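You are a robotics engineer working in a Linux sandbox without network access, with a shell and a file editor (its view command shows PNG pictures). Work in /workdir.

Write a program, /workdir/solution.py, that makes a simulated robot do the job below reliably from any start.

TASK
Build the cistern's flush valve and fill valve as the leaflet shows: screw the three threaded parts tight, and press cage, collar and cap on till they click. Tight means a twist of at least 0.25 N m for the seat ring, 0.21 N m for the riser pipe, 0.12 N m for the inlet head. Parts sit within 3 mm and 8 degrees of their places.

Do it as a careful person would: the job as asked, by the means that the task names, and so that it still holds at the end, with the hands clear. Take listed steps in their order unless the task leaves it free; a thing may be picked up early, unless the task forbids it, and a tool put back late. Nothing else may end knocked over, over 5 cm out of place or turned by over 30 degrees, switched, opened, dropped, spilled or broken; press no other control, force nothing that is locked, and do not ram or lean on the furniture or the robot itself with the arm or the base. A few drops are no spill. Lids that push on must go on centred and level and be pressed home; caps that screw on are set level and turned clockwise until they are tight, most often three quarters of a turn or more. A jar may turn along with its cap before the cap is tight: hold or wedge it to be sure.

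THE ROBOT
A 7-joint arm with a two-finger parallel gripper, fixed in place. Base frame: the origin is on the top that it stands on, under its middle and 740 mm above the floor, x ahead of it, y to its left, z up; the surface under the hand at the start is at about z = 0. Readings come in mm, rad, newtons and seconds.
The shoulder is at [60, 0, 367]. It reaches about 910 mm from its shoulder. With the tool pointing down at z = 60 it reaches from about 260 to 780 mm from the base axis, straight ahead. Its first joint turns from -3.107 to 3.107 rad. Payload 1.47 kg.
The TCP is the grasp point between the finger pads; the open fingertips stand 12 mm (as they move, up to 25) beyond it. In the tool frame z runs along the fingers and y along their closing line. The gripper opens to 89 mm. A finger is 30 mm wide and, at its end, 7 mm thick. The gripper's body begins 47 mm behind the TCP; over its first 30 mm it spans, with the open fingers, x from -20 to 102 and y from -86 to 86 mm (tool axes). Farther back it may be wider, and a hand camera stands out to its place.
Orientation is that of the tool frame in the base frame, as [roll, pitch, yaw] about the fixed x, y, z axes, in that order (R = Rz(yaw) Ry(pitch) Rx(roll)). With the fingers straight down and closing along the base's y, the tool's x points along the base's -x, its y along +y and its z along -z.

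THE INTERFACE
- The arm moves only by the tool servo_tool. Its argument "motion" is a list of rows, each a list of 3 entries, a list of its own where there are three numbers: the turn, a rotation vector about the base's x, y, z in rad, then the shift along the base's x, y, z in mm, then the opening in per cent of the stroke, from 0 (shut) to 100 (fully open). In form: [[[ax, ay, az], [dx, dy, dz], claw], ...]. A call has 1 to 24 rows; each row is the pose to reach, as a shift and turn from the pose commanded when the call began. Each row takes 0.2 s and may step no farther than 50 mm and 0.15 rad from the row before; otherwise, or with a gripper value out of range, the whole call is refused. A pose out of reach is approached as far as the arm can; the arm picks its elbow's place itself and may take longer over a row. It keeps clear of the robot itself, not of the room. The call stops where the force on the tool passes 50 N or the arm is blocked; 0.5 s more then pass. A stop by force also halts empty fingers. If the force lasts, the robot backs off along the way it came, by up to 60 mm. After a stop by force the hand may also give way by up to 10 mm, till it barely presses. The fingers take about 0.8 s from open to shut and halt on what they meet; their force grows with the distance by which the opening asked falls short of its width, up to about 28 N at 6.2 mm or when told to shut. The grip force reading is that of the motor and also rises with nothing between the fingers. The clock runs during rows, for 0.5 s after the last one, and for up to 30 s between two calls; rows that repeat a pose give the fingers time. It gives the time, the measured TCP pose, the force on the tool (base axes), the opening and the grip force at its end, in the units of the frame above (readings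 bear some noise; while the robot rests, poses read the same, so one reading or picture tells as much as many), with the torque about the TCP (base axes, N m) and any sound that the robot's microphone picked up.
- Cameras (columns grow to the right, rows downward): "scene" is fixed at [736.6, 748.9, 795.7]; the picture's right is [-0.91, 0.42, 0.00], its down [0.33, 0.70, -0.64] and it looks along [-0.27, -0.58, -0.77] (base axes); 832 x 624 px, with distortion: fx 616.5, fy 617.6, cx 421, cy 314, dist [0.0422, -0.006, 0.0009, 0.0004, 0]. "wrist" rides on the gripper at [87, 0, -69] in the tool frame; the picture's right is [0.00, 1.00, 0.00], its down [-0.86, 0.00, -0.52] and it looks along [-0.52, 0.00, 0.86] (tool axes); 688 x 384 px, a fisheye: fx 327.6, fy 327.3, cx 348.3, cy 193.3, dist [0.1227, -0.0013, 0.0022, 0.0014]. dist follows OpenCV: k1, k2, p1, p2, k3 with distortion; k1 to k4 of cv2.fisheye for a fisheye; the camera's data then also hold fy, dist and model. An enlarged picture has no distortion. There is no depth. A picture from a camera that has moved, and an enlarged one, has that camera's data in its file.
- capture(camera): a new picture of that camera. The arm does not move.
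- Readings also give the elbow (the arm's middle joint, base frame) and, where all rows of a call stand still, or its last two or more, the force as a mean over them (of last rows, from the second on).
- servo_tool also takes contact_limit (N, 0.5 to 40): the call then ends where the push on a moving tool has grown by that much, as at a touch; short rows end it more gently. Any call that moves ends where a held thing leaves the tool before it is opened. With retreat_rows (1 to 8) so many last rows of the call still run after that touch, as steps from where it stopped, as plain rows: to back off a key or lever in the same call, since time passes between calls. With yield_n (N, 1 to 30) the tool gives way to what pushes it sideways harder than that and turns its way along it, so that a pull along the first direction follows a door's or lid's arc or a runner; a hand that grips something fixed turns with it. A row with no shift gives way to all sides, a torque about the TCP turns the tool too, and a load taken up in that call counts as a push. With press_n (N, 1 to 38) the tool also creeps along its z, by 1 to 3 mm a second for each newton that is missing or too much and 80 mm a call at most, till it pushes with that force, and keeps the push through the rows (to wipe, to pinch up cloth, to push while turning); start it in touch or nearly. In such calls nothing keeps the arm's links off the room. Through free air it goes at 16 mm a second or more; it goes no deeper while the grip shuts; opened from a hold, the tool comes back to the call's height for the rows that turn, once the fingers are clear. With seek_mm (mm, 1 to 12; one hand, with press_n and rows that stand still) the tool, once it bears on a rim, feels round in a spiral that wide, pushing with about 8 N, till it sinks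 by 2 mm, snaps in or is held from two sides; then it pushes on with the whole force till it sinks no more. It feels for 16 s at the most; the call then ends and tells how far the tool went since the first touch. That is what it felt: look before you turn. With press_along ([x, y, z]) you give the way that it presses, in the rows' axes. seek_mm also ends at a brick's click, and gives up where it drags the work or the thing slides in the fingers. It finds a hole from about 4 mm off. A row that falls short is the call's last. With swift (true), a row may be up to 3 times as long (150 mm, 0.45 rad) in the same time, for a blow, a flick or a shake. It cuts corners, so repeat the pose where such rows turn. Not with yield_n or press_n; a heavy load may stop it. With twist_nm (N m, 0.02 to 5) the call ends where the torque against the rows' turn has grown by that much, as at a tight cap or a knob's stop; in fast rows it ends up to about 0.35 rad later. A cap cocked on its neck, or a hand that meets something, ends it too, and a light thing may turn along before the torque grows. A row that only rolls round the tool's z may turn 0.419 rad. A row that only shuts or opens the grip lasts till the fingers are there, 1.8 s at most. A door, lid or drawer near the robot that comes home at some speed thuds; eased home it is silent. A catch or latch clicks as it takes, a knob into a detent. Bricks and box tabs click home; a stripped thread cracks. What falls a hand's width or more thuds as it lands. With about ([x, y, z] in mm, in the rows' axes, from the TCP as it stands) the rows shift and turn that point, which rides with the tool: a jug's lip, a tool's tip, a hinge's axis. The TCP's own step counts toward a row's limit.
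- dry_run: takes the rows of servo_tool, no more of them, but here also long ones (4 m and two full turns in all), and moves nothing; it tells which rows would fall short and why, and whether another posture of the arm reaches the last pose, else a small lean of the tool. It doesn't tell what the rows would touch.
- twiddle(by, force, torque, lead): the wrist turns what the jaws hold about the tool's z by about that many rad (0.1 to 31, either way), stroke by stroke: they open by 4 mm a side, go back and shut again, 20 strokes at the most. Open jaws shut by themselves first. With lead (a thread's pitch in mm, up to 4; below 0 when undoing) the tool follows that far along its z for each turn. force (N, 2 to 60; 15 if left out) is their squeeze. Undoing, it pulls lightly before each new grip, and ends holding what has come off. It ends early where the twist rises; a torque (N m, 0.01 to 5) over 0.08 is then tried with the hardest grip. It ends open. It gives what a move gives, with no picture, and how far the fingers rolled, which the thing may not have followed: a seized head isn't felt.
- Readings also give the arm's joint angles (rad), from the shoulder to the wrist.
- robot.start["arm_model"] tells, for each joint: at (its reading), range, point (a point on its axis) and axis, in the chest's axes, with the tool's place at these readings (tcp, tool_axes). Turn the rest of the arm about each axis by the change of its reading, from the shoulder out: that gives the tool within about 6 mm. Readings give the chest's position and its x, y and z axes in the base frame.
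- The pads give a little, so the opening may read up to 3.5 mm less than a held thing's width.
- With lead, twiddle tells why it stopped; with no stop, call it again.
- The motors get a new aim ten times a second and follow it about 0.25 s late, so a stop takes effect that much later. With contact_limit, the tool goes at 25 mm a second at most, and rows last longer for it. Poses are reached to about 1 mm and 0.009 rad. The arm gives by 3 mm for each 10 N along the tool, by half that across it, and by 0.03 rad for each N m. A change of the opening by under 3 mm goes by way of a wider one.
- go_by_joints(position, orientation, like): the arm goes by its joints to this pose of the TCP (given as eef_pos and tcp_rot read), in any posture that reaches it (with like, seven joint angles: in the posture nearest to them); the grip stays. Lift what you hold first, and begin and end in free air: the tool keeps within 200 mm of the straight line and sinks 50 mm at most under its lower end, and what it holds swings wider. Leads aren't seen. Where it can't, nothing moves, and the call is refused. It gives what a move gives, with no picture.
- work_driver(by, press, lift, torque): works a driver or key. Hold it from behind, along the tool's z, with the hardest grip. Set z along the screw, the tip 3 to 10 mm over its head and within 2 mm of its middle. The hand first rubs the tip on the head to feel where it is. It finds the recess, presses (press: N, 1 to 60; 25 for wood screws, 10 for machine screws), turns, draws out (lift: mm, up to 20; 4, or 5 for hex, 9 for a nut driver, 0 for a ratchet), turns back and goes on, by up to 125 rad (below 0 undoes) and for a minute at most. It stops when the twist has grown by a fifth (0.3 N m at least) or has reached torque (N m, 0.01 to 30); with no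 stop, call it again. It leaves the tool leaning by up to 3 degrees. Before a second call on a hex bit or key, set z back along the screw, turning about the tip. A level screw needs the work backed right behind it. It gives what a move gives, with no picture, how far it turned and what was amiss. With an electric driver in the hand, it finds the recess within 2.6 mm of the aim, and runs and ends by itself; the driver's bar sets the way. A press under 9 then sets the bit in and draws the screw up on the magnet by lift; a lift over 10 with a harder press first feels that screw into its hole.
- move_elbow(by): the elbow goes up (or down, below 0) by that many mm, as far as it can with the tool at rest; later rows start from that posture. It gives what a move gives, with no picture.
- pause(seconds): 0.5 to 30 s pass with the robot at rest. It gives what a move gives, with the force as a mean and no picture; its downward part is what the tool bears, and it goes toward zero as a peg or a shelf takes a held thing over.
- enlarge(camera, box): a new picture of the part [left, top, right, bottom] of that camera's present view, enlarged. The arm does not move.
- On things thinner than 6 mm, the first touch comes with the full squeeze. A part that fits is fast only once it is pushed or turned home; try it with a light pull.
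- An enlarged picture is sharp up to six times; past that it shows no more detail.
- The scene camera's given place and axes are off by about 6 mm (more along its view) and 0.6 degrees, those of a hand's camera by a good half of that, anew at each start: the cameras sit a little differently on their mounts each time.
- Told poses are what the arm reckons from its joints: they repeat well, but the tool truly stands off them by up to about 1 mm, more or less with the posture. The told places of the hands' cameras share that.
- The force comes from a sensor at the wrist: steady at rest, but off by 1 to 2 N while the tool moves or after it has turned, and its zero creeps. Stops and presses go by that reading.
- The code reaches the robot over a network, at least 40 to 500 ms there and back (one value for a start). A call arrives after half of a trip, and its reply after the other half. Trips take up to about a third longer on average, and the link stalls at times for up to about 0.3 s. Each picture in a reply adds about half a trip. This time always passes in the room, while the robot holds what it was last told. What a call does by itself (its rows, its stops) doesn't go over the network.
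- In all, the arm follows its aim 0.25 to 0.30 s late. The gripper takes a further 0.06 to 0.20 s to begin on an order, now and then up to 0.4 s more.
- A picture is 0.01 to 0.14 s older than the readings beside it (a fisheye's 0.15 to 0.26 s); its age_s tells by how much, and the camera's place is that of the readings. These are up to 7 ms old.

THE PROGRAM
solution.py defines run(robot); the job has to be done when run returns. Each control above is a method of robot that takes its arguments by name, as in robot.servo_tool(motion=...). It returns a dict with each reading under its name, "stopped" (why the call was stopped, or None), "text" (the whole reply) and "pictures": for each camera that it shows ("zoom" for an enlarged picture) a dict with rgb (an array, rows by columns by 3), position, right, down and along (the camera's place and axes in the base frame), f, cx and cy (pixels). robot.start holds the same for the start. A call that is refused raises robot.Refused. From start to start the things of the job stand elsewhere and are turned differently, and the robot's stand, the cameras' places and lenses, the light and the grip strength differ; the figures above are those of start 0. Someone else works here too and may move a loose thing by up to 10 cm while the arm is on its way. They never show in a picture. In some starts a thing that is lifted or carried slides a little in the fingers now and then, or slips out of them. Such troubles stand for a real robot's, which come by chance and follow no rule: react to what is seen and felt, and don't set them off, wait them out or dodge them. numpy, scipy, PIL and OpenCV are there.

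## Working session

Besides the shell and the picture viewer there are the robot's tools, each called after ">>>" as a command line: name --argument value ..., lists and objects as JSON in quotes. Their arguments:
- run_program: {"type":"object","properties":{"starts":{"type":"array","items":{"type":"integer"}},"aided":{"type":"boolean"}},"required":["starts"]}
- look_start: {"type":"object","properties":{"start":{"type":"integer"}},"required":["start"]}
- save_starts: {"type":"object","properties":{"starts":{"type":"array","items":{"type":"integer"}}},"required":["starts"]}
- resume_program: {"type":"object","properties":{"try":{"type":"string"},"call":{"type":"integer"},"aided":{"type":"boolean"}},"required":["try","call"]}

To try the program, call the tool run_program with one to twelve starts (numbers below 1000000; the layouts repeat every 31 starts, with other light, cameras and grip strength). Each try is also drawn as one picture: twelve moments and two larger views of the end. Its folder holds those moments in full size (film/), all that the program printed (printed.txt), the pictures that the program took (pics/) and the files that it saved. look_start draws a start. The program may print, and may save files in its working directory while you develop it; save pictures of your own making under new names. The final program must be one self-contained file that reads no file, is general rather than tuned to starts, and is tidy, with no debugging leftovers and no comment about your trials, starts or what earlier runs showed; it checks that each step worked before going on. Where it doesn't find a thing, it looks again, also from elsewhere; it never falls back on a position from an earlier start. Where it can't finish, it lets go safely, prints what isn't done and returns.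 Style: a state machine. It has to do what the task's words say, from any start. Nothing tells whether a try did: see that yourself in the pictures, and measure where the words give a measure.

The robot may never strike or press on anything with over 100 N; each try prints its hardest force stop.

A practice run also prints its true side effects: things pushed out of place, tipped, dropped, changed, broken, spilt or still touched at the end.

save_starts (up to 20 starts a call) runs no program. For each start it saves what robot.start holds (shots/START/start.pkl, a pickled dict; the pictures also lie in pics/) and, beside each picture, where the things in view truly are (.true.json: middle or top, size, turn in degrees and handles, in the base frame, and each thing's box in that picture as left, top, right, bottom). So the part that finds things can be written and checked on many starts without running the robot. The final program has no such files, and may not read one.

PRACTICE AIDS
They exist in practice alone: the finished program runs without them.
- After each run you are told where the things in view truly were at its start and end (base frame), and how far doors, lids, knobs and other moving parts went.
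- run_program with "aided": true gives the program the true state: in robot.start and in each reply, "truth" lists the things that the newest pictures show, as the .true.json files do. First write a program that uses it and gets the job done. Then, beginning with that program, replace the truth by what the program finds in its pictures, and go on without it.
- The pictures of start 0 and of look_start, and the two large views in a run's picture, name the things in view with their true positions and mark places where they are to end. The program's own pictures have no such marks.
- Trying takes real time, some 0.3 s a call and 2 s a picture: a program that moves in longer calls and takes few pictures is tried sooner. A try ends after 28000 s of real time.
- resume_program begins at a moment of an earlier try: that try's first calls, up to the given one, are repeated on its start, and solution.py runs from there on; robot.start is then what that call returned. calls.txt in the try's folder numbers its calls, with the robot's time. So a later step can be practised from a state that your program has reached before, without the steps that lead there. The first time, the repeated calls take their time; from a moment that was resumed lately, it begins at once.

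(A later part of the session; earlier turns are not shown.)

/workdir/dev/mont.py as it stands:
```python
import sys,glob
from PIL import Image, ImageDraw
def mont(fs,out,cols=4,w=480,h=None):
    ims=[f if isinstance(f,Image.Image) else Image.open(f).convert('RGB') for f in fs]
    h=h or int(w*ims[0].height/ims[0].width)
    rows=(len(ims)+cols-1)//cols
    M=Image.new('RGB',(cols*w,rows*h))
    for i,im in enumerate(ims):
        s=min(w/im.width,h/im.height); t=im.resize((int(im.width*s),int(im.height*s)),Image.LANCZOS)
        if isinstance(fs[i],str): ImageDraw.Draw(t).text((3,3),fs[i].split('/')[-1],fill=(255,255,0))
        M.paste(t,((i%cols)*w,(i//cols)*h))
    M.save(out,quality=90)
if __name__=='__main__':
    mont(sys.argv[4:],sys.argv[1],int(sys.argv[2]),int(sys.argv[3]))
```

View /workdir/runs/051_start240/film.png

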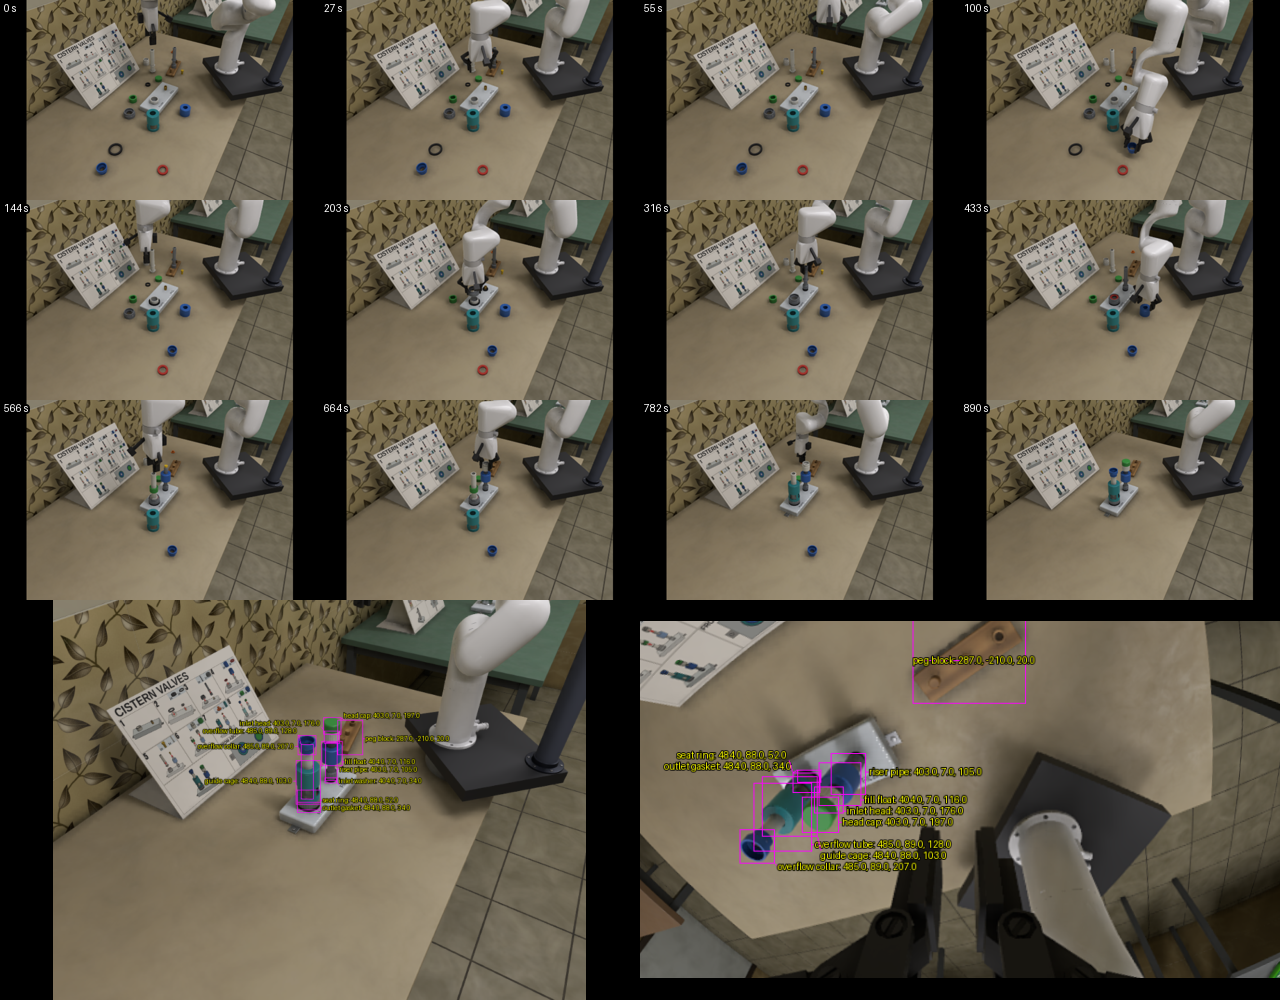

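View /workdir/runs/051_start246/film.png

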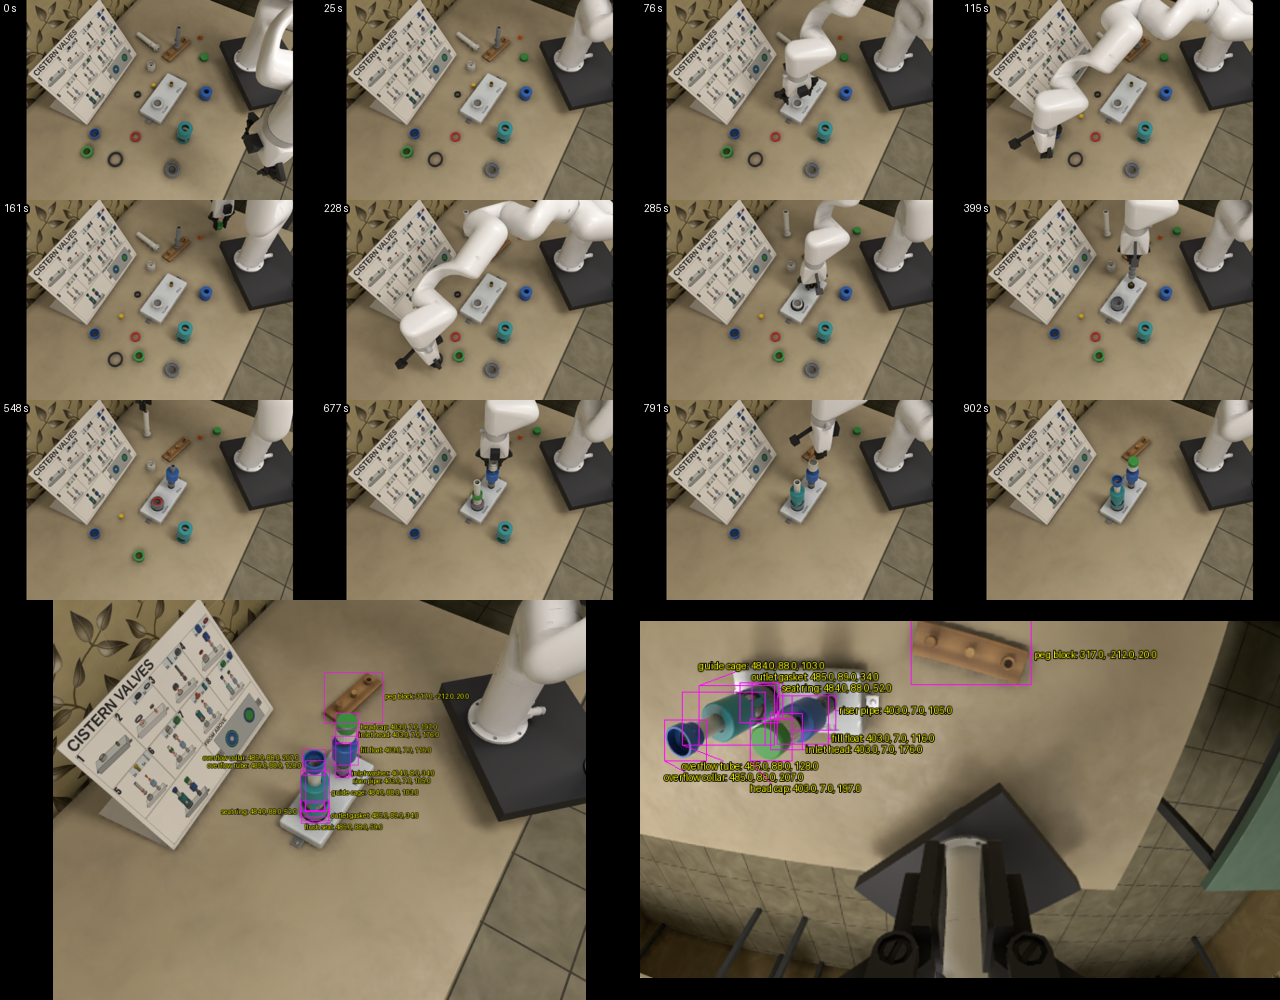

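>>> run_program --starts '[285,286,297,307,294,309,303,279,281,291,300]'

```text
start 285: the program ran to its end; ended at 907 s after 677 calls; force stops 0; side effects: none; picture: runs/052_start285/film.png
truly, at the start (base frame, mm): outlet gasket middle [457.0, 214.0, 4.0], turned -33.0 degrees; flush seal middle [238.0, 319.0, 4.0], turned 141.0 degrees; overflow tube middle [182.0, -201.0, 75.0], turned -171.0 degrees; flush float middle [349.0, 319.0, 13.0], turned -49.0 degrees; inlet washer middle [106.0, -234.0, 4.0], turned 61.0 degrees; fill float middle [253.0, -325.0, 22.0], turned 86.0 degrees; inlet filter middle [227.0, -261.0, 15.0], turned -68.0 degrees; diaphragm middle [420.0, -528.0, 8.0], turned -1.0 degrees; seat ring middle [504.0, 321.0, 14.0], turned 157.0 degrees; guide cage middle [268.0, 118.0, 47.0], turned -94.0 degrees; overflow collar middle [180.0, 77.0, 14.0], turned 180.0 degrees; riser pipe middle [328.0, -343.0, 81.0], turned -95.0 degrees; inlet head middle [498.0, -457.0, 19.0], turned 106.0 degrees; head cap middle [416.0, -177.0, 11.0], turned 6.0 degrees; leaflet middle [581.0, -88.0, 133.0], turned -98.0 degrees
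truly, at the end (base frame, mm): outlet gasket middle [280.0, -46.0, 34.0], turned -73.0 degrees; flush seal middle [279.0, -45.0, 59.0], turned 41.0 degrees; overflow tube middle [279.0, -45.0, 128.0], turned -124.0 degrees; inlet washer middle [280.0, -160.0, 34.0], turned 101.0 degrees; fill float middle [280.0, -160.0, 116.0], turned 109.0 degrees; seat ring middle [280.0, -45.0, 52.0], turned 172.0 degrees; guide cage middle [280.0, -45.0, 103.0], turned -153.0 degrees; overflow collar middle [279.0, -45.0, 207.0], turned 170.0 degrees; riser pipe middle [280.0, -160.0, 105.0], turned -19.0 degrees; inlet head middle [280.0, -160.0, 176.0], turned -169.0 degrees; head cap middle [280.0, -160.0, 197.0], turned -4.0 degrees; leaflet middle [581.0, -88.0, 133.0], turned -98.0 degrees
The outlet gasket is in place.
The inlet washer is in place.
The seat ring is in place.
The riser pipe is in place.
Setback: the flush seal slipped out of the fingers.
The flush seal is in place.
The fill float is in place.
The overflow tube is in place.
The inlet filter is in place.
The flush float is in place.
The inlet head is in place.
The guide cage is in place.
The diaphragm is in place.
The overflow collar is in place.
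The head cap is in place.
Both valves are built.

start 286: the program ran to its end; ended at 1022 s after 628 calls; force stops 0; side effects: none; picture: runs/052_start286/film.png
truly, at the start (base frame, mm): outlet gasket middle [567.0, 131.0, 4.0], turned -101.0 degrees; flush seal middle [684.0, 424.0, 4.0], turned 95.0 degrees; overflow tube middle [291.0, 238.0, 75.0], turned 137.0 degrees; flush float middle [543.0, 286.0, 13.0], turned -39.0 degrees; inlet washer middle [413.0, 21.0, 4.0], turned -116.0 degrees; fill float middle [192.0, 167.0, 22.0], turned 35.0 degrees; inlet filter middle [333.0, -20.0, 29.0], turned 167.0 degrees; diaphragm middle [231.0, 91.0, 8.0], turned -146.0 degrees; seat ring middle [546.0, 436.0, 14.0], turned -108.0 degrees; guide cage middle [331.0, 418.0, 47.0], turned 148.0 degrees; overflow collar middle [621.0, 302.0, 14.0], turned -81.0 degrees; riser pipe middle [272.0, -65.0, 81.0], turned -144.0 degrees; inlet head middle [452.0, -22.0, 19.0], turned 39.0 degrees; head cap middle [135.0, -317.0, 11.0], turned -81.0 degrees
truly, at the end (base frame, mm): outlet gasket middle [450.0, 194.0, 34.0], turned -89.0 degrees; flush seal middle [449.0, 194.0, 59.0], turned 177.0 degrees; overflow tube middle [449.0, 195.0, 128.0], turned 117.0 degrees; inlet washer middle [368.0, 113.0, 34.0], turned -103.0 degrees; fill float middle [368.0, 113.0, 116.0], turned 49.0 degrees; seat ring middle [449.0, 194.0, 52.0], turned -62.0 degrees; guide cage middle [449.0, 194.0, 103.0], turned 118.0 degrees; overflow collar middle [449.0, 195.0, 207.0], turned -84.0 degrees; riser pipe middle [368.0, 113.0, 105.0], turned -46.0 degrees; inlet head middle [368.0, 113.0, 176.0], turned 137.0 degrees; head cap middle [368.0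, 113.0, 197.0], turned 18.0 degrees; peg block middle [272.0, -65.0, 20.0], turned -144.0 degrees
The outlet gasket is in place.
The inlet washer is in place.
The seat ring is in place.
The riser pipe is in place.
The flush seal is in place.
The fill float is in place.
The overflow tube is in place.
The inlet filter is in place.
The flush float is in place.
The inlet head is in place.
The guide cage is in place.
The diaphragm is in place.
The overflow collar is in place.
The head cap is in place.
Both valves are built.

start 297: the program ran to its end; ended at 1120 s after 789 calls; force stops 0; side effects: none; picture: runs/052_start297/film.png
truly, at the start (base frame, mm): outlet gasket middle [338.0, 449.0, 4.0], turned 154.0 degrees; flush seal middle [170.0, 137.0, 4.0], turned -93.0 degrees; overflow tube middle [406.0, 182.0, 75.0], turned 62.0 degrees; flush float middle [291.0, 121.0, 13.0], turned 105.0 degrees; inlet washer middle [337.0, 192.0, 4.0], turned -30.0 degrees; fill float middle [580.0, 167.0, 22.0], turned -149.0 degrees; inlet filter middle [462.0, 364.0, 15.0], turned -134.0 degrees; diaphragm middle [467.0, 230.0, 8.0], turned -64.0 degrees; seat ring middle [20.0, 430.0, 14.0], turned 144.0 degrees; guide cage middle [16.0, 296.0, 47.0], turned 91.0 degrees; overflow collar middle [-62.0, 239.0, 14.0], turned -160.0 degrees; riser pipe middle [584.0, 376.0, 81.0], turned -9.0 degrees; inlet head middle [669.0, 263.0, 19.0], turned -95.0 degrees; head cap middle [376.0, 88.0, 11.0], turned 24.0 degrees; leaflet middle [254.0, 623.0, 133.0], turned -3.0 degrees
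truly, at the end (base frame, mm): outlet gasket middle [245.0, 280.0, 34.0], turned 152.0 degrees; flush seal middle [245.0, 280.0, 59.0], turned -45.0 degrees; overflow tube middle [245.0, 281.0, 128.0], turned 87.0 degrees; inlet washer middle [360.0, 280.0, 34.0], turned -25.0 degrees; fill float middle [361.0, 280.0, 116.0], turned -123.0 degrees; seat ring middle [245.0, 280.0, 52.0], turned 151.0 degrees; guide cage middle [245.0, 280.0, 103.0], turned 39.0 degrees; overflow collar middle [245.0, 281.0, 207.0], turned -151.0 degrees; riser pipe middle [360.0, 280.0, 105.0], turned 56.0 degrees; inlet head middle [360.0, 280.0, 176.0], turned -1.0 degrees; head cap middle [360.0, 280.0, 197.0], turned 51.0 degrees
Setback: the overflow tube slipped out of the fingers.
Setback: the inlet washer is not where it was.
Setback: a free move ended early (the arm fell short).
The outlet gasket is in place.
The inlet washer is in place.
Setback: the seat ring is not where it was.
Setback: the seat ring is not where it was.
The seat ring is in place.
The riser pipe is in place.
The flush seal is in place.
The fill float is in place.
The overflow tube is in place.
The inlet filter is in place.
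The flush float is in place.
The inlet head is in place.
The guide cage is in place.
The diaphragm is in place.
The overflow collar is in place.
The head cap is in place.
Both valves are built.

start 307: the program ran to its end; ended at 1145 s after 731 calls; force stops 0; side effects: none; picture: runs/052_start307/film.png
truly, at the start (base frame, mm): outlet gasket middle [222.0, -421.0, 4.0], turned -74.0 degrees; flush seal middle [306.0, -165.0, 4.0], turned 173.0 degrees; overflow tube middle [352.0, -171.0, 75.0], turned -150.0 degrees; flush float middle [796.0, -294.0, 13.0], turned 108.0 degrees; inlet washer middle [155.0, -338.0, 4.0], turned -140.0 degrees; fill float middle [78.0, -476.0, 22.0], turned 23.0 degrees; inlet filter middle [196.0, -213.0, 7.0], turned 19.0 degrees; diaphragm middle [101.0, -257.0, 8.0], turned 130.0 degrees; seat ring middle [592.0, -208.0, 14.0], turned -121.0 degrees; guide cage middle [631.0, -378.0, 47.0], turned 28.0 degrees; overflow collar middle [492.0, -248.0, 14.0], turned -111.0 degrees; riser pipe middle [-30.0, -264.0, 81.0], turned 165.0 degrees; inlet head middle [103.0, -193.0, 19.0], turned 4.0 degrees; head cap middle [-15.0, -365.0, 11.0], turned -18.0 degrees; leaflet middle [400.0, -595.0, 133.0], turned -177.0 degrees; peg block middle [-30.0, -264.0, 20.0], turned 165.0 degrees
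truly, at the end (base frame, mm): outlet gasket middle [355.0, -280.0, 34.0], turned -49.0 degrees; overflow tube middle [356.0, -281.0, 128.0], turned -162.0 degrees; inlet washer middle [240.0, -280.0, 34.0], turned -125.0 degrees; fill float middle [241.0, -281.0, 116.0], turned 54.0 degrees; seat ring middle [355.0, -280.0, 52.0], turned -78.0 degrees; guide cage middle [355.0, -280.0, 103.0], turned 18.0 degrees; overflow collar middle [356.0, -281.0, 207.0], turned -125.0 degrees; riser pipe middle [240.0, -280.0, 105.0], turned -83.0 degrees; inlet head middle [240.0, -280.0, 176.0], turned 130.0 degrees; head cap middle [240.0, -280.0, 197.0], turned 26.0 degrees; peg block middle [-30.0, -264.0, 20.0], turned 165.0 degrees
The outlet gasket is in place.
The inlet washer is in place.
The seat ring is in place.
The riser pipe is in place.
The flush seal is in place.
The fill float is in place.
The overflow tube is in place.
Setback: the inlet filter slipped out of the fingers.
The inlet filter is in place.
The flush float is in place.
The inlet head is in place.
The guide cage is in place.
The diaphragm is in place.
The overflow collar is in place.
The head cap is in place.
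Both valves are built.

start 294: the program ran to its end; ended at 895 s after 601 calls; force stops 0; side effects: none; picture: runs/052_start294/film.png
truly, at the start (base frame, mm): outlet gasket middle [497.0, -76.0, 4.0], turned -147.0 degrees; flush seal middle [626.0, 284.0, 4.0], turned 27.0 degrees; overflow tube middle [289.0, 93.0, 75.0], turned -65.0 degrees; flush float middle [681.0, 94.0, 13.0], turned 69.0 degrees; inlet washer middle [174.0, -47.0, 4.0], turned -170.0 degrees; fill float middle [307.0, -73.0, 22.0], turned 40.0 degrees; inlet filter middle [311.0, -3.0, 15.0], turned 53.0 degrees; diaphragm middle [418.0, -201.0, 8.0], turned -107.0 degrees; seat ring middle [514.0, 265.0, 14.0], turned -40.0 degrees; guide cage middle [593.0, 170.0, 47.0], turned 144.0 degrees; overflow collar middle [797.0, 252.0, 14.0], turned -72.0 degrees; riser pipe middle [304.0, -205.0, 81.0], turned -135.0 degrees; inlet head middle [182.0, -216.0, 19.0], turned -128.0 degrees; head cap middle [120.0, -386.0, 11.0], turned -115.0 degrees; leaflet middle [729.0, -164.0, 133.0], turned -134.0 degrees; peg block middle [304.0, -205.0, 20.0], turned -135.0 degrees
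truly, at the end (base frame, mm): outlet gasket middle [485.0, 88.0, 34.0], turned -125.0 degrees; flush seal middle [484.0, 89.0, 59.0], turned 12.0 degrees; overflow tube middle [484.0, 89.0, 128.0], turned -75.0 degrees; inlet washer middle [404.0, 7.0, 34.0], turned -133.0 degrees; fill float middle [403.0, 7.0, 116.0], turned 57.0 degrees; seat ring middle [484.0, 88.0, 52.0], turned 14.0 degrees; guide cage middle [484.0, 88.0, 103.0], turned 138.0 degrees; overflow collar middle [484.0, 89.0, 207.0], turned -78.0 degrees; riser pipe middle [403.0, 7.0, 105.0], turned -32.0 degrees; inlet head middle [403.0, 7.0, 176.0], turned 9.0 degrees; head cap middle [403.0, 7.0, 197.0], turned -33.0 degrees; peg block middle [304.0, -205.0, 20.0], turned -135.0 degrees
The outlet gasket is in place.
The inlet washer is in place.
The seat ring is in place.
The riser pipe is in place.
The flush seal is in place.
The fill float is in place.
The overflow tube is in place.
The inlet filter is in place.
The flush float is in place.
The inlet head is in place.
The guide cage is in place.
The diaphragm is in place.
The overflow collar is in place.
The head cap is in place.
Both valves are built.

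start 309: the program ran to its end; ended at 872 s after 596 calls; force stops 0; side effects: none; picture: runs/052_start309/film.png
truly, at the start (base frame, mm): outlet gasket middle [558.0, -406.0, 4.0], turned 97.0 degrees; flush seal middle [505.0, -109.0, 4.0], turned -149.0 degrees; overflow tube middle [188.0, -142.0, 75.0], turned -8.0 degrees; flush float middle [679.0, -306.0, 13.0], turned -130.0 degrees; inlet washer middle [381.0, -131.0, 4.0], turned -106.0 degrees; fill float middle [118.0, -205.0, 22.0], turned -91.0 degrees; inlet filter middle [292.0, -436.0, 15.0], turned -34.0 degrees; diaphragm middle [-177.0, -441.0, 8.0], turned -121.0 degrees; seat ring middle [286.0, -160.0, 14.0], turned 150.0 degrees; guide cage middle [605.0, -75.0, 47.0], turned 26.0 degrees; overflow collar middle [471.0, -233.0, 14.0], turned -104.0 degrees; riser pipe middle [-24.0, -343.0, 81.0], turned -165.0 degrees; inlet head middle [207.0, -389.0, 19.0], turned 159.0 degrees; head cap middle [48.0, -472.0, 11.0], turned 173.0 degrees; peg block middle [-24.0, -343.0, 20.0], turned -165.0 degrees; leaflet middle [322.0, -620.0, 133.0], turned 176.0 degrees
truly, at the end (base frame, mm): outlet gasket middle [355.0, -280.0, 34.0], turned 93.0 degrees; flush seal middle [356.0, -280.0, 59.0], turned -179.0 degrees; overflow tube middle [355.0, -280.0, 128.0], turned -4.0 degrees; inlet washer middle [240.0, -281.0, 34.0], turned -145.0 degrees; fill float middle [240.0, -280.0, 116.0], turned -74.0 degrees; seat ring middle [355.0, -280.0, 52.0], turned -157.0 degrees; guide cage middle [355.0, -280.0, 103.0], turned -10.0 degrees; overflow collar middle [355.0, -280.0, 207.0], turned -118.0 degrees; riser pipe middle [240.0, -280.0, 105.0], turned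 -58.0 degrees; inlet head middle [240.0, -280.0, 176.0], turned -114.0 degrees; head cap middle [240.0, -280.0, 197.0], turned -153.0 degrees; peg block middle [-24.0, -343.0, 20.0], turned -165.0 degrees
The outlet gasket is in place.
The inlet washer is in place.
The seat ring is in place.
The riser pipe is in place.
The flush seal is in place.
The fill float is in place.
The overflow tube is in place.
The inlet filter is in place.
The flush float is in place.
The inlet head is in place.
The guide cage is in place.
The diaphragm is in place.
The overflow collar is in place.
The head cap is in place.
Both valves are built.

start 303: the program ran to its end; ended at 908 s after 661 calls; force stops 0; side effects: none; picture: runs/052_start303/film.png
truly, at the start (base frame, mm): outlet gasket middle [475.0, 343.0, 4.0], turned -48.0 degrees; flush seal middle [591.0, 160.0, 4.0], turned -162.0 degrees; overflow tube middle [297.0, -110.0, 23.0], turned 6.0 degrees; flush float middle [538.0, 48.0, 13.0], turned 46.0 degrees; inlet washer middle [286.0, 229.0, 4.0], turned -18.0 degrees; fill float middle [435.0, -44.0, 22.0], turned -128.0 degrees; inlet filter middle [78.0, -296.0, 15.0], turned 132.0 degrees; diaphragm middle [257.0, -255.0, 8.0], turned -10.0 degrees; seat ring middle [330.0, 286.0, 14.0], turned 43.0 degrees; guide cage middle [598.0, 322.0, 47.0], turned -140.0 degrees; overflow collar middle [617.0, 483.0, 14.0], turned 24.0 degrees; riser pipe middle [350.0, -163.0, 81.0], turned -145.0 degrees; inlet head middle [322.0, 178.0, 19.0], turned 122.0 degrees; head cap middle [221.0, 24.0, 11.0], turned 139.0 degrees
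truly, at the end (base frame, mm): outlet gasket middle [449.0, 123.0, 34.0], turned -131.0 degrees; flush seal middle [450.0, 124.0, 59.0], turned -163.0 degrees; overflow tube middle [449.0, 124.0, 128.0], turned 169.0 degrees; inlet washer middle [368.0, 43.0, 34.0], turned -60.0 degrees; fill float middle [368.0, 43.0, 116.0], turned -115.0 degrees; seat ring middle [449.0, 124.0, 52.0], turned 77.0 degrees; guide cage middle [449.0, 124.0, 103.0], turned -152.0 degrees; overflow collar middle [449.0, 124.0, 207.0], turned 0.0 degrees; riser pipe middle [368.0, 42.0, 105.0], turned -45.0 degrees; inlet head middle [368.0, 42.0, 176.0], turned 170.0 degrees; head cap middle [368.0, 42.0, 197.0], turned 145.0 degrees; peg block middle [351.0, -166.0, 20.0], turned -143.0 degrees
Setback: the outlet gasket slipped out of the fingers.
The outlet gasket is in place.
The inlet washer is in place.
The seat ring is in place.
The riser pipe is in place.
The flush seal is in place.
The fill float is in place.
The overflow tube is in place.
The inlet filter is in place.
The flush float is in place.
The inlet head is in place.
The guide cage is in place.
The diaphragm is in place.
The overflow collar is in place.
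The head cap is in place.
Both valves are built.

start 279: the program ran to its end; ended at 1033 s after 592 calls; force stops 0; side effects: none; picture: runs/052_start279/film.png
truly, at the start (base frame, mm): outlet gasket middle [504.0, 271.0, 4.0], turned -15.0 degrees; flush seal middle [548.0, 521.0, 4.0], turned 44.0 degrees; overflow tube middle [152.0, -245.0, 75.0], turned -55.0 degrees; flush float middle [645.0, 376.0, 13.0], turned 165.0 degrees; inlet washer middle [301.0, -126.0, 4.0], turned 35.0 degrees; fill float middle [441.0, -217.0, 22.0], turned -117.0 degrees; inlet filter middle [292.0, 121.0, 15.0], turned -26.0 degrees; diaphragm middle [230.0, 16.0, 8.0], turned 120.0 degrees; seat ring middle [798.0, 176.0, 14.0], turned 74.0 degrees; guide cage middle [629.0, 6.0, 47.0], turned -64.0 degrees; overflow collar middle [493.0, 402.0, 14.0], turned -123.0 degrees; riser pipe middle [375.0, -134.0, 81.0], turned -135.0 degrees; inlet head middle [201.0, -110.0, 19.0], turned 116.0 degrees; head cap middle [256.0, -284.0, 11.0], turned -161.0 degrees; peg block middle [375.0, -134.0, 20.0], turned -135.0 degrees; leaflet middle [781.0, -92.0, 133.0], turned -134.0 degrees
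truly, at the end (base frame, mm): outlet gasket middle [555.0, 159.0, 34.0], turned -29.0 degrees; flush seal middle [555.0, 159.0, 59.0], turned 18.0 degrees; overflow tube middle [555.0, 159.0, 128.0], turned 32.0 degrees; inlet washer middle [475.0, 77.0, 34.0], turned 70.0 degrees; fill float middle [474.0, 78.0, 116.0], turned -77.0 degrees; seat ring middle [555.0, 159.0, 52.0], turned 138.0 degrees; guide cage middle [555.0, 159.0, 103.0], turned -47.0 degrees; overflow collar middle [555.0, 159.0, 207.0], turned -149.0 degrees; riser pipe middle [474.0, 78.0, 105.0], turned -40.0 degrees; inlet head middle [474.0, 78.0, 176.0], turned -121.0 degrees; head cap middle [474.0, 78.0, 197.0], turned -95.0 degrees; peg block middle [375.0, -134.0, 20.0], turned -135.0 degrees
The outlet gasket is in place.
The inlet washer is in place.
The seat ring is in place.
The riser pipe is in place.
The flush seal is in place.
The fill float is in place.
The overflow tube is in place.
The inlet filter is in place.
The flush float is in place.
The inlet head is in place.
The guide cage is in place.
The diaphragm is in place.
The overflow collar is in place.
The head cap is in place.
Both valves are built.

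start 281: the program ran to its end; ended at 840 s after 605 calls; force stops 0; side effects: none; picture: runs/052_start281/film.png
truly, at the start (base frame, mm): outlet gasket middle [539.0, -1.0, 4.0], turned 144.0 degrees; flush seal middle [403.0, 134.0, 4.0], turned 54.0 degrees; overflow tube middle [353.0, 51.0, 16.0], turned 169.0 degrees; flush float middle [392.0, 222.0, 13.0], turned 121.0 degrees; inlet washer middle [317.0, 178.0, 4.0], turned -77.0 degrees; fill float middle [183.0, 151.0, 22.0], turned -148.0 degrees; inlet filter middle [237.0, -228.0, 15.0], turned 50.0 degrees; diaphragm middle [302.0, 82.0, 8.0], turned 24.0 degrees; seat ring middle [638.0, 412.0, 14.0], turned -49.0 degrees; guide cage middle [670.0, 267.0, 47.0], turned 102.0 degrees; overflow collar middle [736.0, 203.0, 14.0], turned 175.0 degrees; riser pipe middle [252.0, -108.0, 81.0], turned -124.0 degrees; inlet head middle [160.0, -299.0, 19.0], turned 22.0 degrees; head cap middle [401.0, -143.0, 11.0], turned -80.0 degrees
truly, at the end (base frame, mm): outlet gasket middle [520.0, 124.0, 34.0], turned 160.0 degrees; overflow tube middle [520.0, 124.0, 128.0], turned 44.0 degrees; inlet washer middle [439.0, 43.0, 34.0], turned -110.0 degrees; fill float middle [439.0, 42.0, 116.0], turned -138.0 degrees; seat ring middle [520.0, 124.0, 52.0], turned -8.0 degrees; guide cage middle [520.0, 124.0, 103.0], turned 93.0 degrees; overflow collar middle [520.0, 124.0, 207.0], turned 173.0 degrees; riser pipe middle [438.0, 42.0, 105.0], turned -27.0 degrees; inlet head middle [438.0, 42.0, 176.0], turned 174.0 degrees; head cap middle [438.0, 42.0, 197.0], turned -50.0 degrees; peg block middle [252.0, -108.0, 20.0], turned -124.0 degrees
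The outlet gasket is in place.
The inlet washer is in place.
The seat ring is in place.
The riser pipe is in place.
The flush seal is in place.
The fill float is in place.
The overflow tube is in place.
The inlet filter is in place.
The flush float is in place.
The inlet head is in place.
The guide cage is in place.
The diaphragm is in place.
The overflow collar is in place.
The head cap is in place.
Both valves are built.

start 291: the program ran to its end; ended at 788 s after 606 calls; force stops 0; side effects: none; picture: runs/052_start291/film.png
truly, at the start (base frame, mm): outlet gasket middle [420.0, 222.0, 4.0], turned 170.0 degrees; flush seal middle [694.0, 399.0, 4.0], turned -120.0 degrees; overflow tube middle [269.0, -158.0, 75.0], turned 32.0 degrees; flush float middle [680.0, 233.0, 13.0], turned -79.0 degrees; inlet washer middle [310.0, 10.0, 4.0], turned 180.0 degrees; fill float middle [212.0, -294.0, 22.0], turned 116.0 degrees; inlet filter middle [212.0, -177.0, 15.0], turned -141.0 degrees; diaphragm middle [512.0, -85.0, 8.0], turned 173.0 degrees; seat ring middle [618.0, 325.0, 14.0], turned -32.0 degrees; guide cage middle [768.0, 185.0, 47.0], turned 177.0 degrees; overflow collar middle [672.0, 471.0, 14.0], turned -51.0 degrees; riser pipe middle [333.0, -190.0, 81.0], turned -129.0 degrees; inlet head middle [298.0, 113.0, 19.0], turned -158.0 degrees; head cap middle [450.0, -213.0, 11.0], turned 97.0 degrees; leaflet middle [730.0, -81.0, 133.0], turned -135.0 degrees; peg block middle [333.0, -190.0, 20.0], turned -129.0 degrees
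truly, at the end (base frame, mm): outlet gasket middle [520.0, 124.0, 34.0], turned 153.0 degrees; flush seal middle [520.0, 124.0, 59.0], turned -108.0 degrees; overflow tube middle [520.0, 124.0, 128.0], turned 85.0 degrees; inlet washer middle [439.0, 42.0, 34.0], turned -177.0 degrees; fill float middle [438.0, 42.0, 116.0], turned -174.0 degrees; seat ring middle [520.0, 124.0, 52.0], turned 15.0 degrees; guide cage middle [520.0, 124.0, 103.0], turned 177.0 degrees; overflow collar middle [520.0, 124.0, 207.0], turned -75.0 degrees; riser pipe middle [438.0, 42.0, 105.0], turned -26.0 degrees; inlet head middle [438.0, 42.0, 176.0], turned -102.0 degrees; head cap middle [438.0, 42.0, 197.0], turned 132.0 degrees; peg block middle [333.0, -190.0, 20.0], turned -129.0 degrees
Setback: the flush seal slipped out of the fingers.
The outlet gasket is in place.
The inlet washer is in place.
The seat ring is in place.
The riser pipe is in place.
The flush seal is in place.
The fill float is in place.
The overflow tube is in place.
The inlet filter is in place.
The flush float is in place.
The inlet head is in place.
The guide cage is in place.
The diaphragm is in place.
The overflow collar is in place.
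The head cap is in place.
Both valves are built.

start 300: the program ran to its end; ended at 875 s after 607 calls; force stops 0; side effects: none; picture: runs/052_start300/film.png
truly, at the start (base frame, mm): outlet gasket middle [521.0, -61.0, 4.0], turned -8.0 degrees; flush seal middle [465.0, 282.0, 4.0], turned -44.0 degrees; overflow tube middle [239.0, 58.0, 75.0], turned -178.0 degrees; flush float middle [221.0, 166.0, 13.0], turned -110.0 degrees; inlet washer middle [310.0, -79.0, 4.0], turned -10.0 degrees; fill float middle [346.0, -245.0, 22.0], turned -79.0 degrees; inlet filter middle [346.0, -30.0, 15.0], turned 173.0 degrees; diaphragm middle [254.0, -271.0, 8.0], turned 32.0 degrees; seat ring middle [696.0, 206.0, 14.0], turned 150.0 degrees; guide cage middle [633.0, 139.0, 47.0], turned 75.0 degrees; overflow collar middle [698.0, 433.0, 14.0], turned -50.0 degrees; riser pipe middle [231.0, -182.0, 81.0], turned -122.0 degrees; inlet head middle [405.0, -76.0, 19.0], turned -68.0 degrees; head cap middle [276.0, -14.0, 11.0], turned -13.0 degrees; leaflet middle [631.0, -177.0, 133.0], turned -135.0 degrees; peg block middle [231.0, -182.0, 20.0], turned -122.0 degrees
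truly, at the end (base frame, mm): outlet gasket middle [449.0, 124.0, 34.0], turned 17.0 degrees; flush seal middle [449.0, 124.0, 59.0], turned -62.0 degrees; overflow tube middle [449.0, 124.0, 128.0], turned -178.0 degrees; inlet washer middle [368.0, 42.0, 34.0], turned 10.0 degrees; fill float middle [367.0, 43.0, 116.0], turned -32.0 degrees; seat ring middle [449.0, 124.0, 52.0], turned -149.0 degrees; guide cage middle [449.0, 124.0, 103.0], turned 79.0 degrees; overflow collar middle [449.0, 124.0, 207.0], turned -68.0 degrees; riser pipe middle [368.0, 42.0, 105.0], turned -7.0 degrees; inlet head middle [368.0, 42.0, 176.0], turned 27.0 degrees; head cap middle [368.0, 42.0, 197.0], turned -1.0 degrees
The outlet gasket is in place.
The inlet washer is in place.
The seat ring is in place.
The riser pipe is in place.
The flush seal is in place.
The fill float is in place.
The overflow tube is in place.
The inlet filter is in place.
The flush float is in place.
The inlet head is in place.
The guide cage is in place.
The diaphragm is in place.
The overflow collar is in place.
The head cap is in place.
Both valves are built.
```

```bash
cd /workdir; cmp solution.py runs/052_start300/solution.py && echo same file; grep -l "slipped" runs/05[12]_*/printed.txt | wc -l; grep -h "Setback\|Not done" runs/05[12]_*/printed.txt | sort | uniq -c; python3 dev/mont.py v/ends.png 5 380 runs/05[12]_*/film/11_*.png
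```

```text
same file
9
      1 Setback: a free move ended early (the arm fell short).
      1 Setback: the diaphragm slipped out of the fingers.
      2 Setback: the fingers did not shut on the flush seal.
      3 Setback: the flush seal slipped out of the fingers.
      1 Setback: the guide cage slipped out of the fingers.
      1 Setback: the head cap slipped out of the fingers.
      1 Setback: the inlet filter slipped out of the fingers.
      1 Setback: the inlet washer is not where it was.
      1 Setback: the outlet gasket slipped out of the fingers.
      1 Setback: the overflow tube slipped out of the fingers.
      2 Setback: the seat ring is not where it was.
```

View /workdir/v/ends.png

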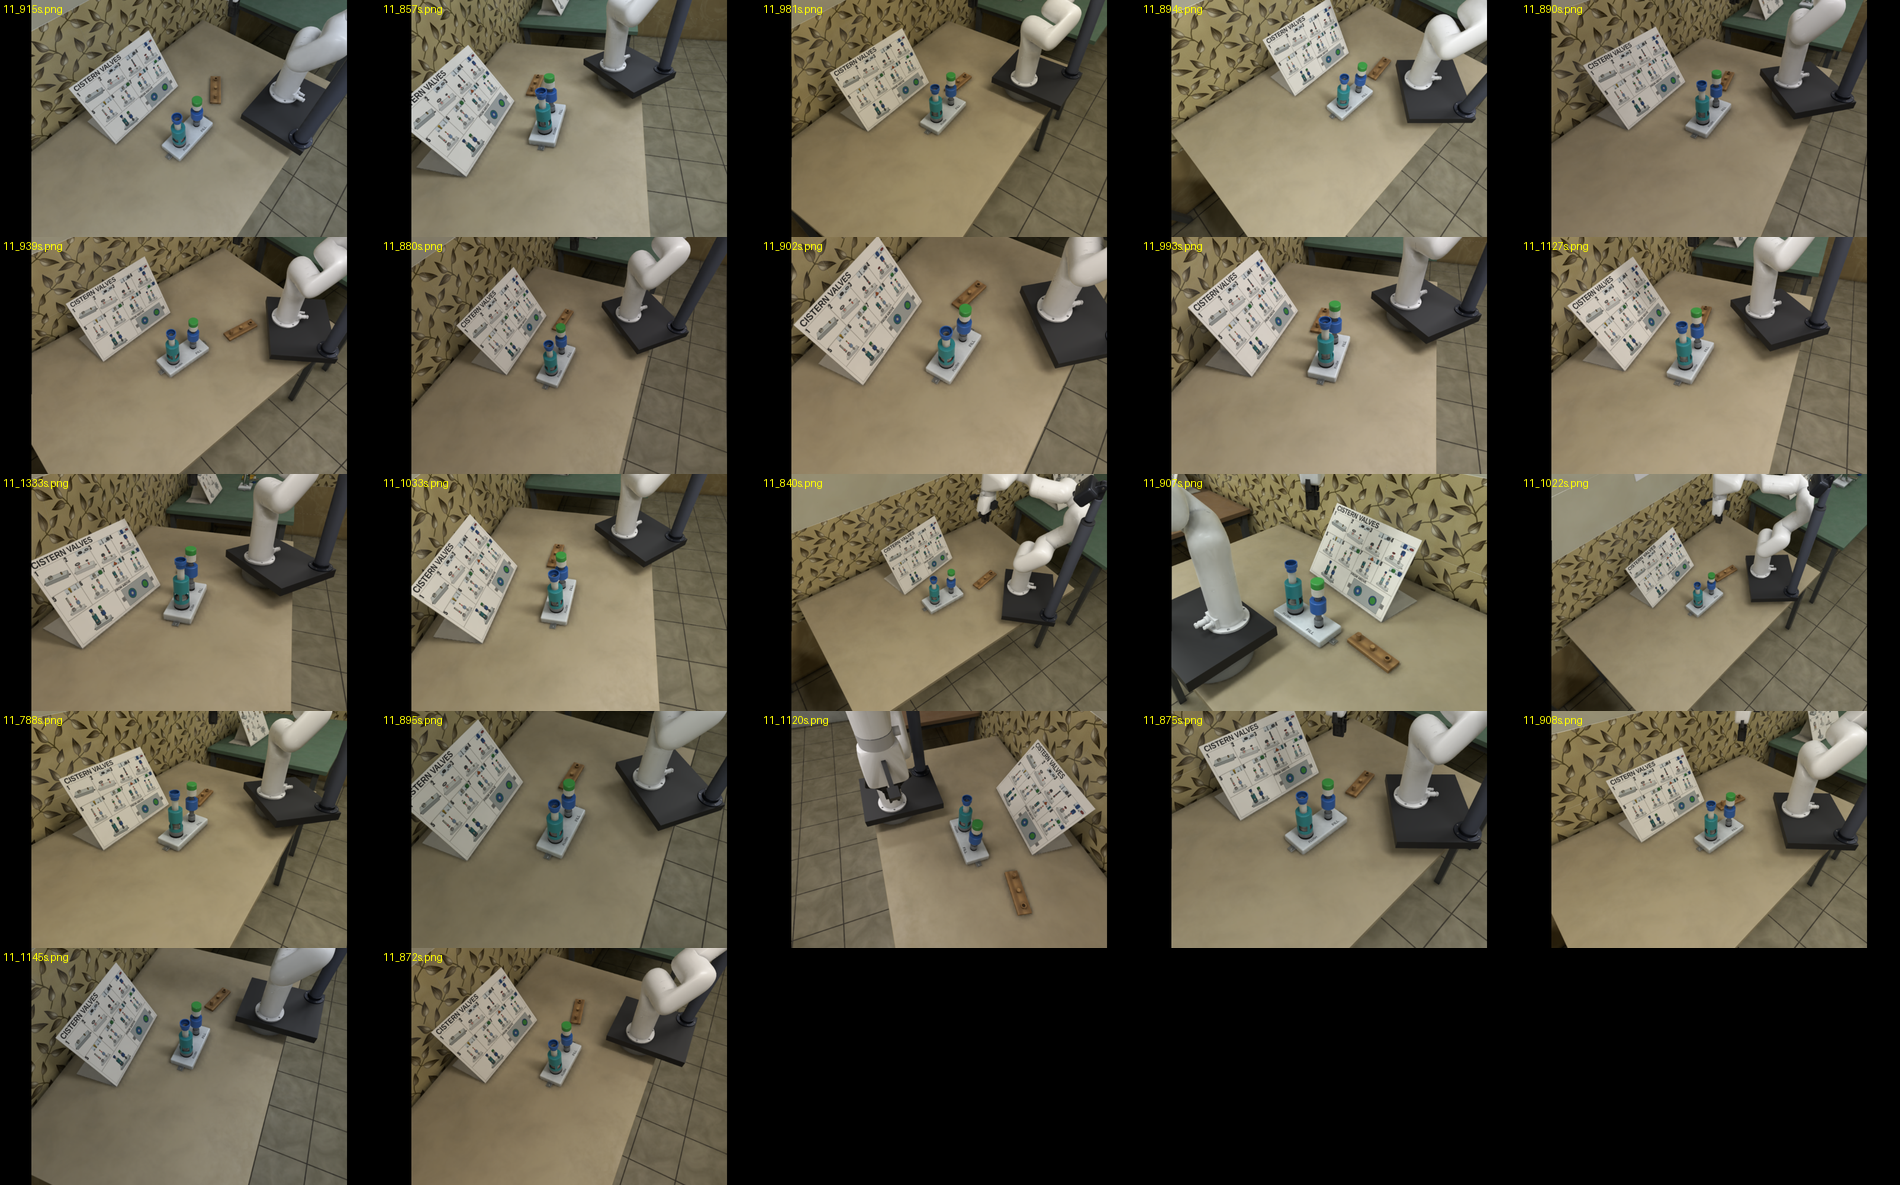

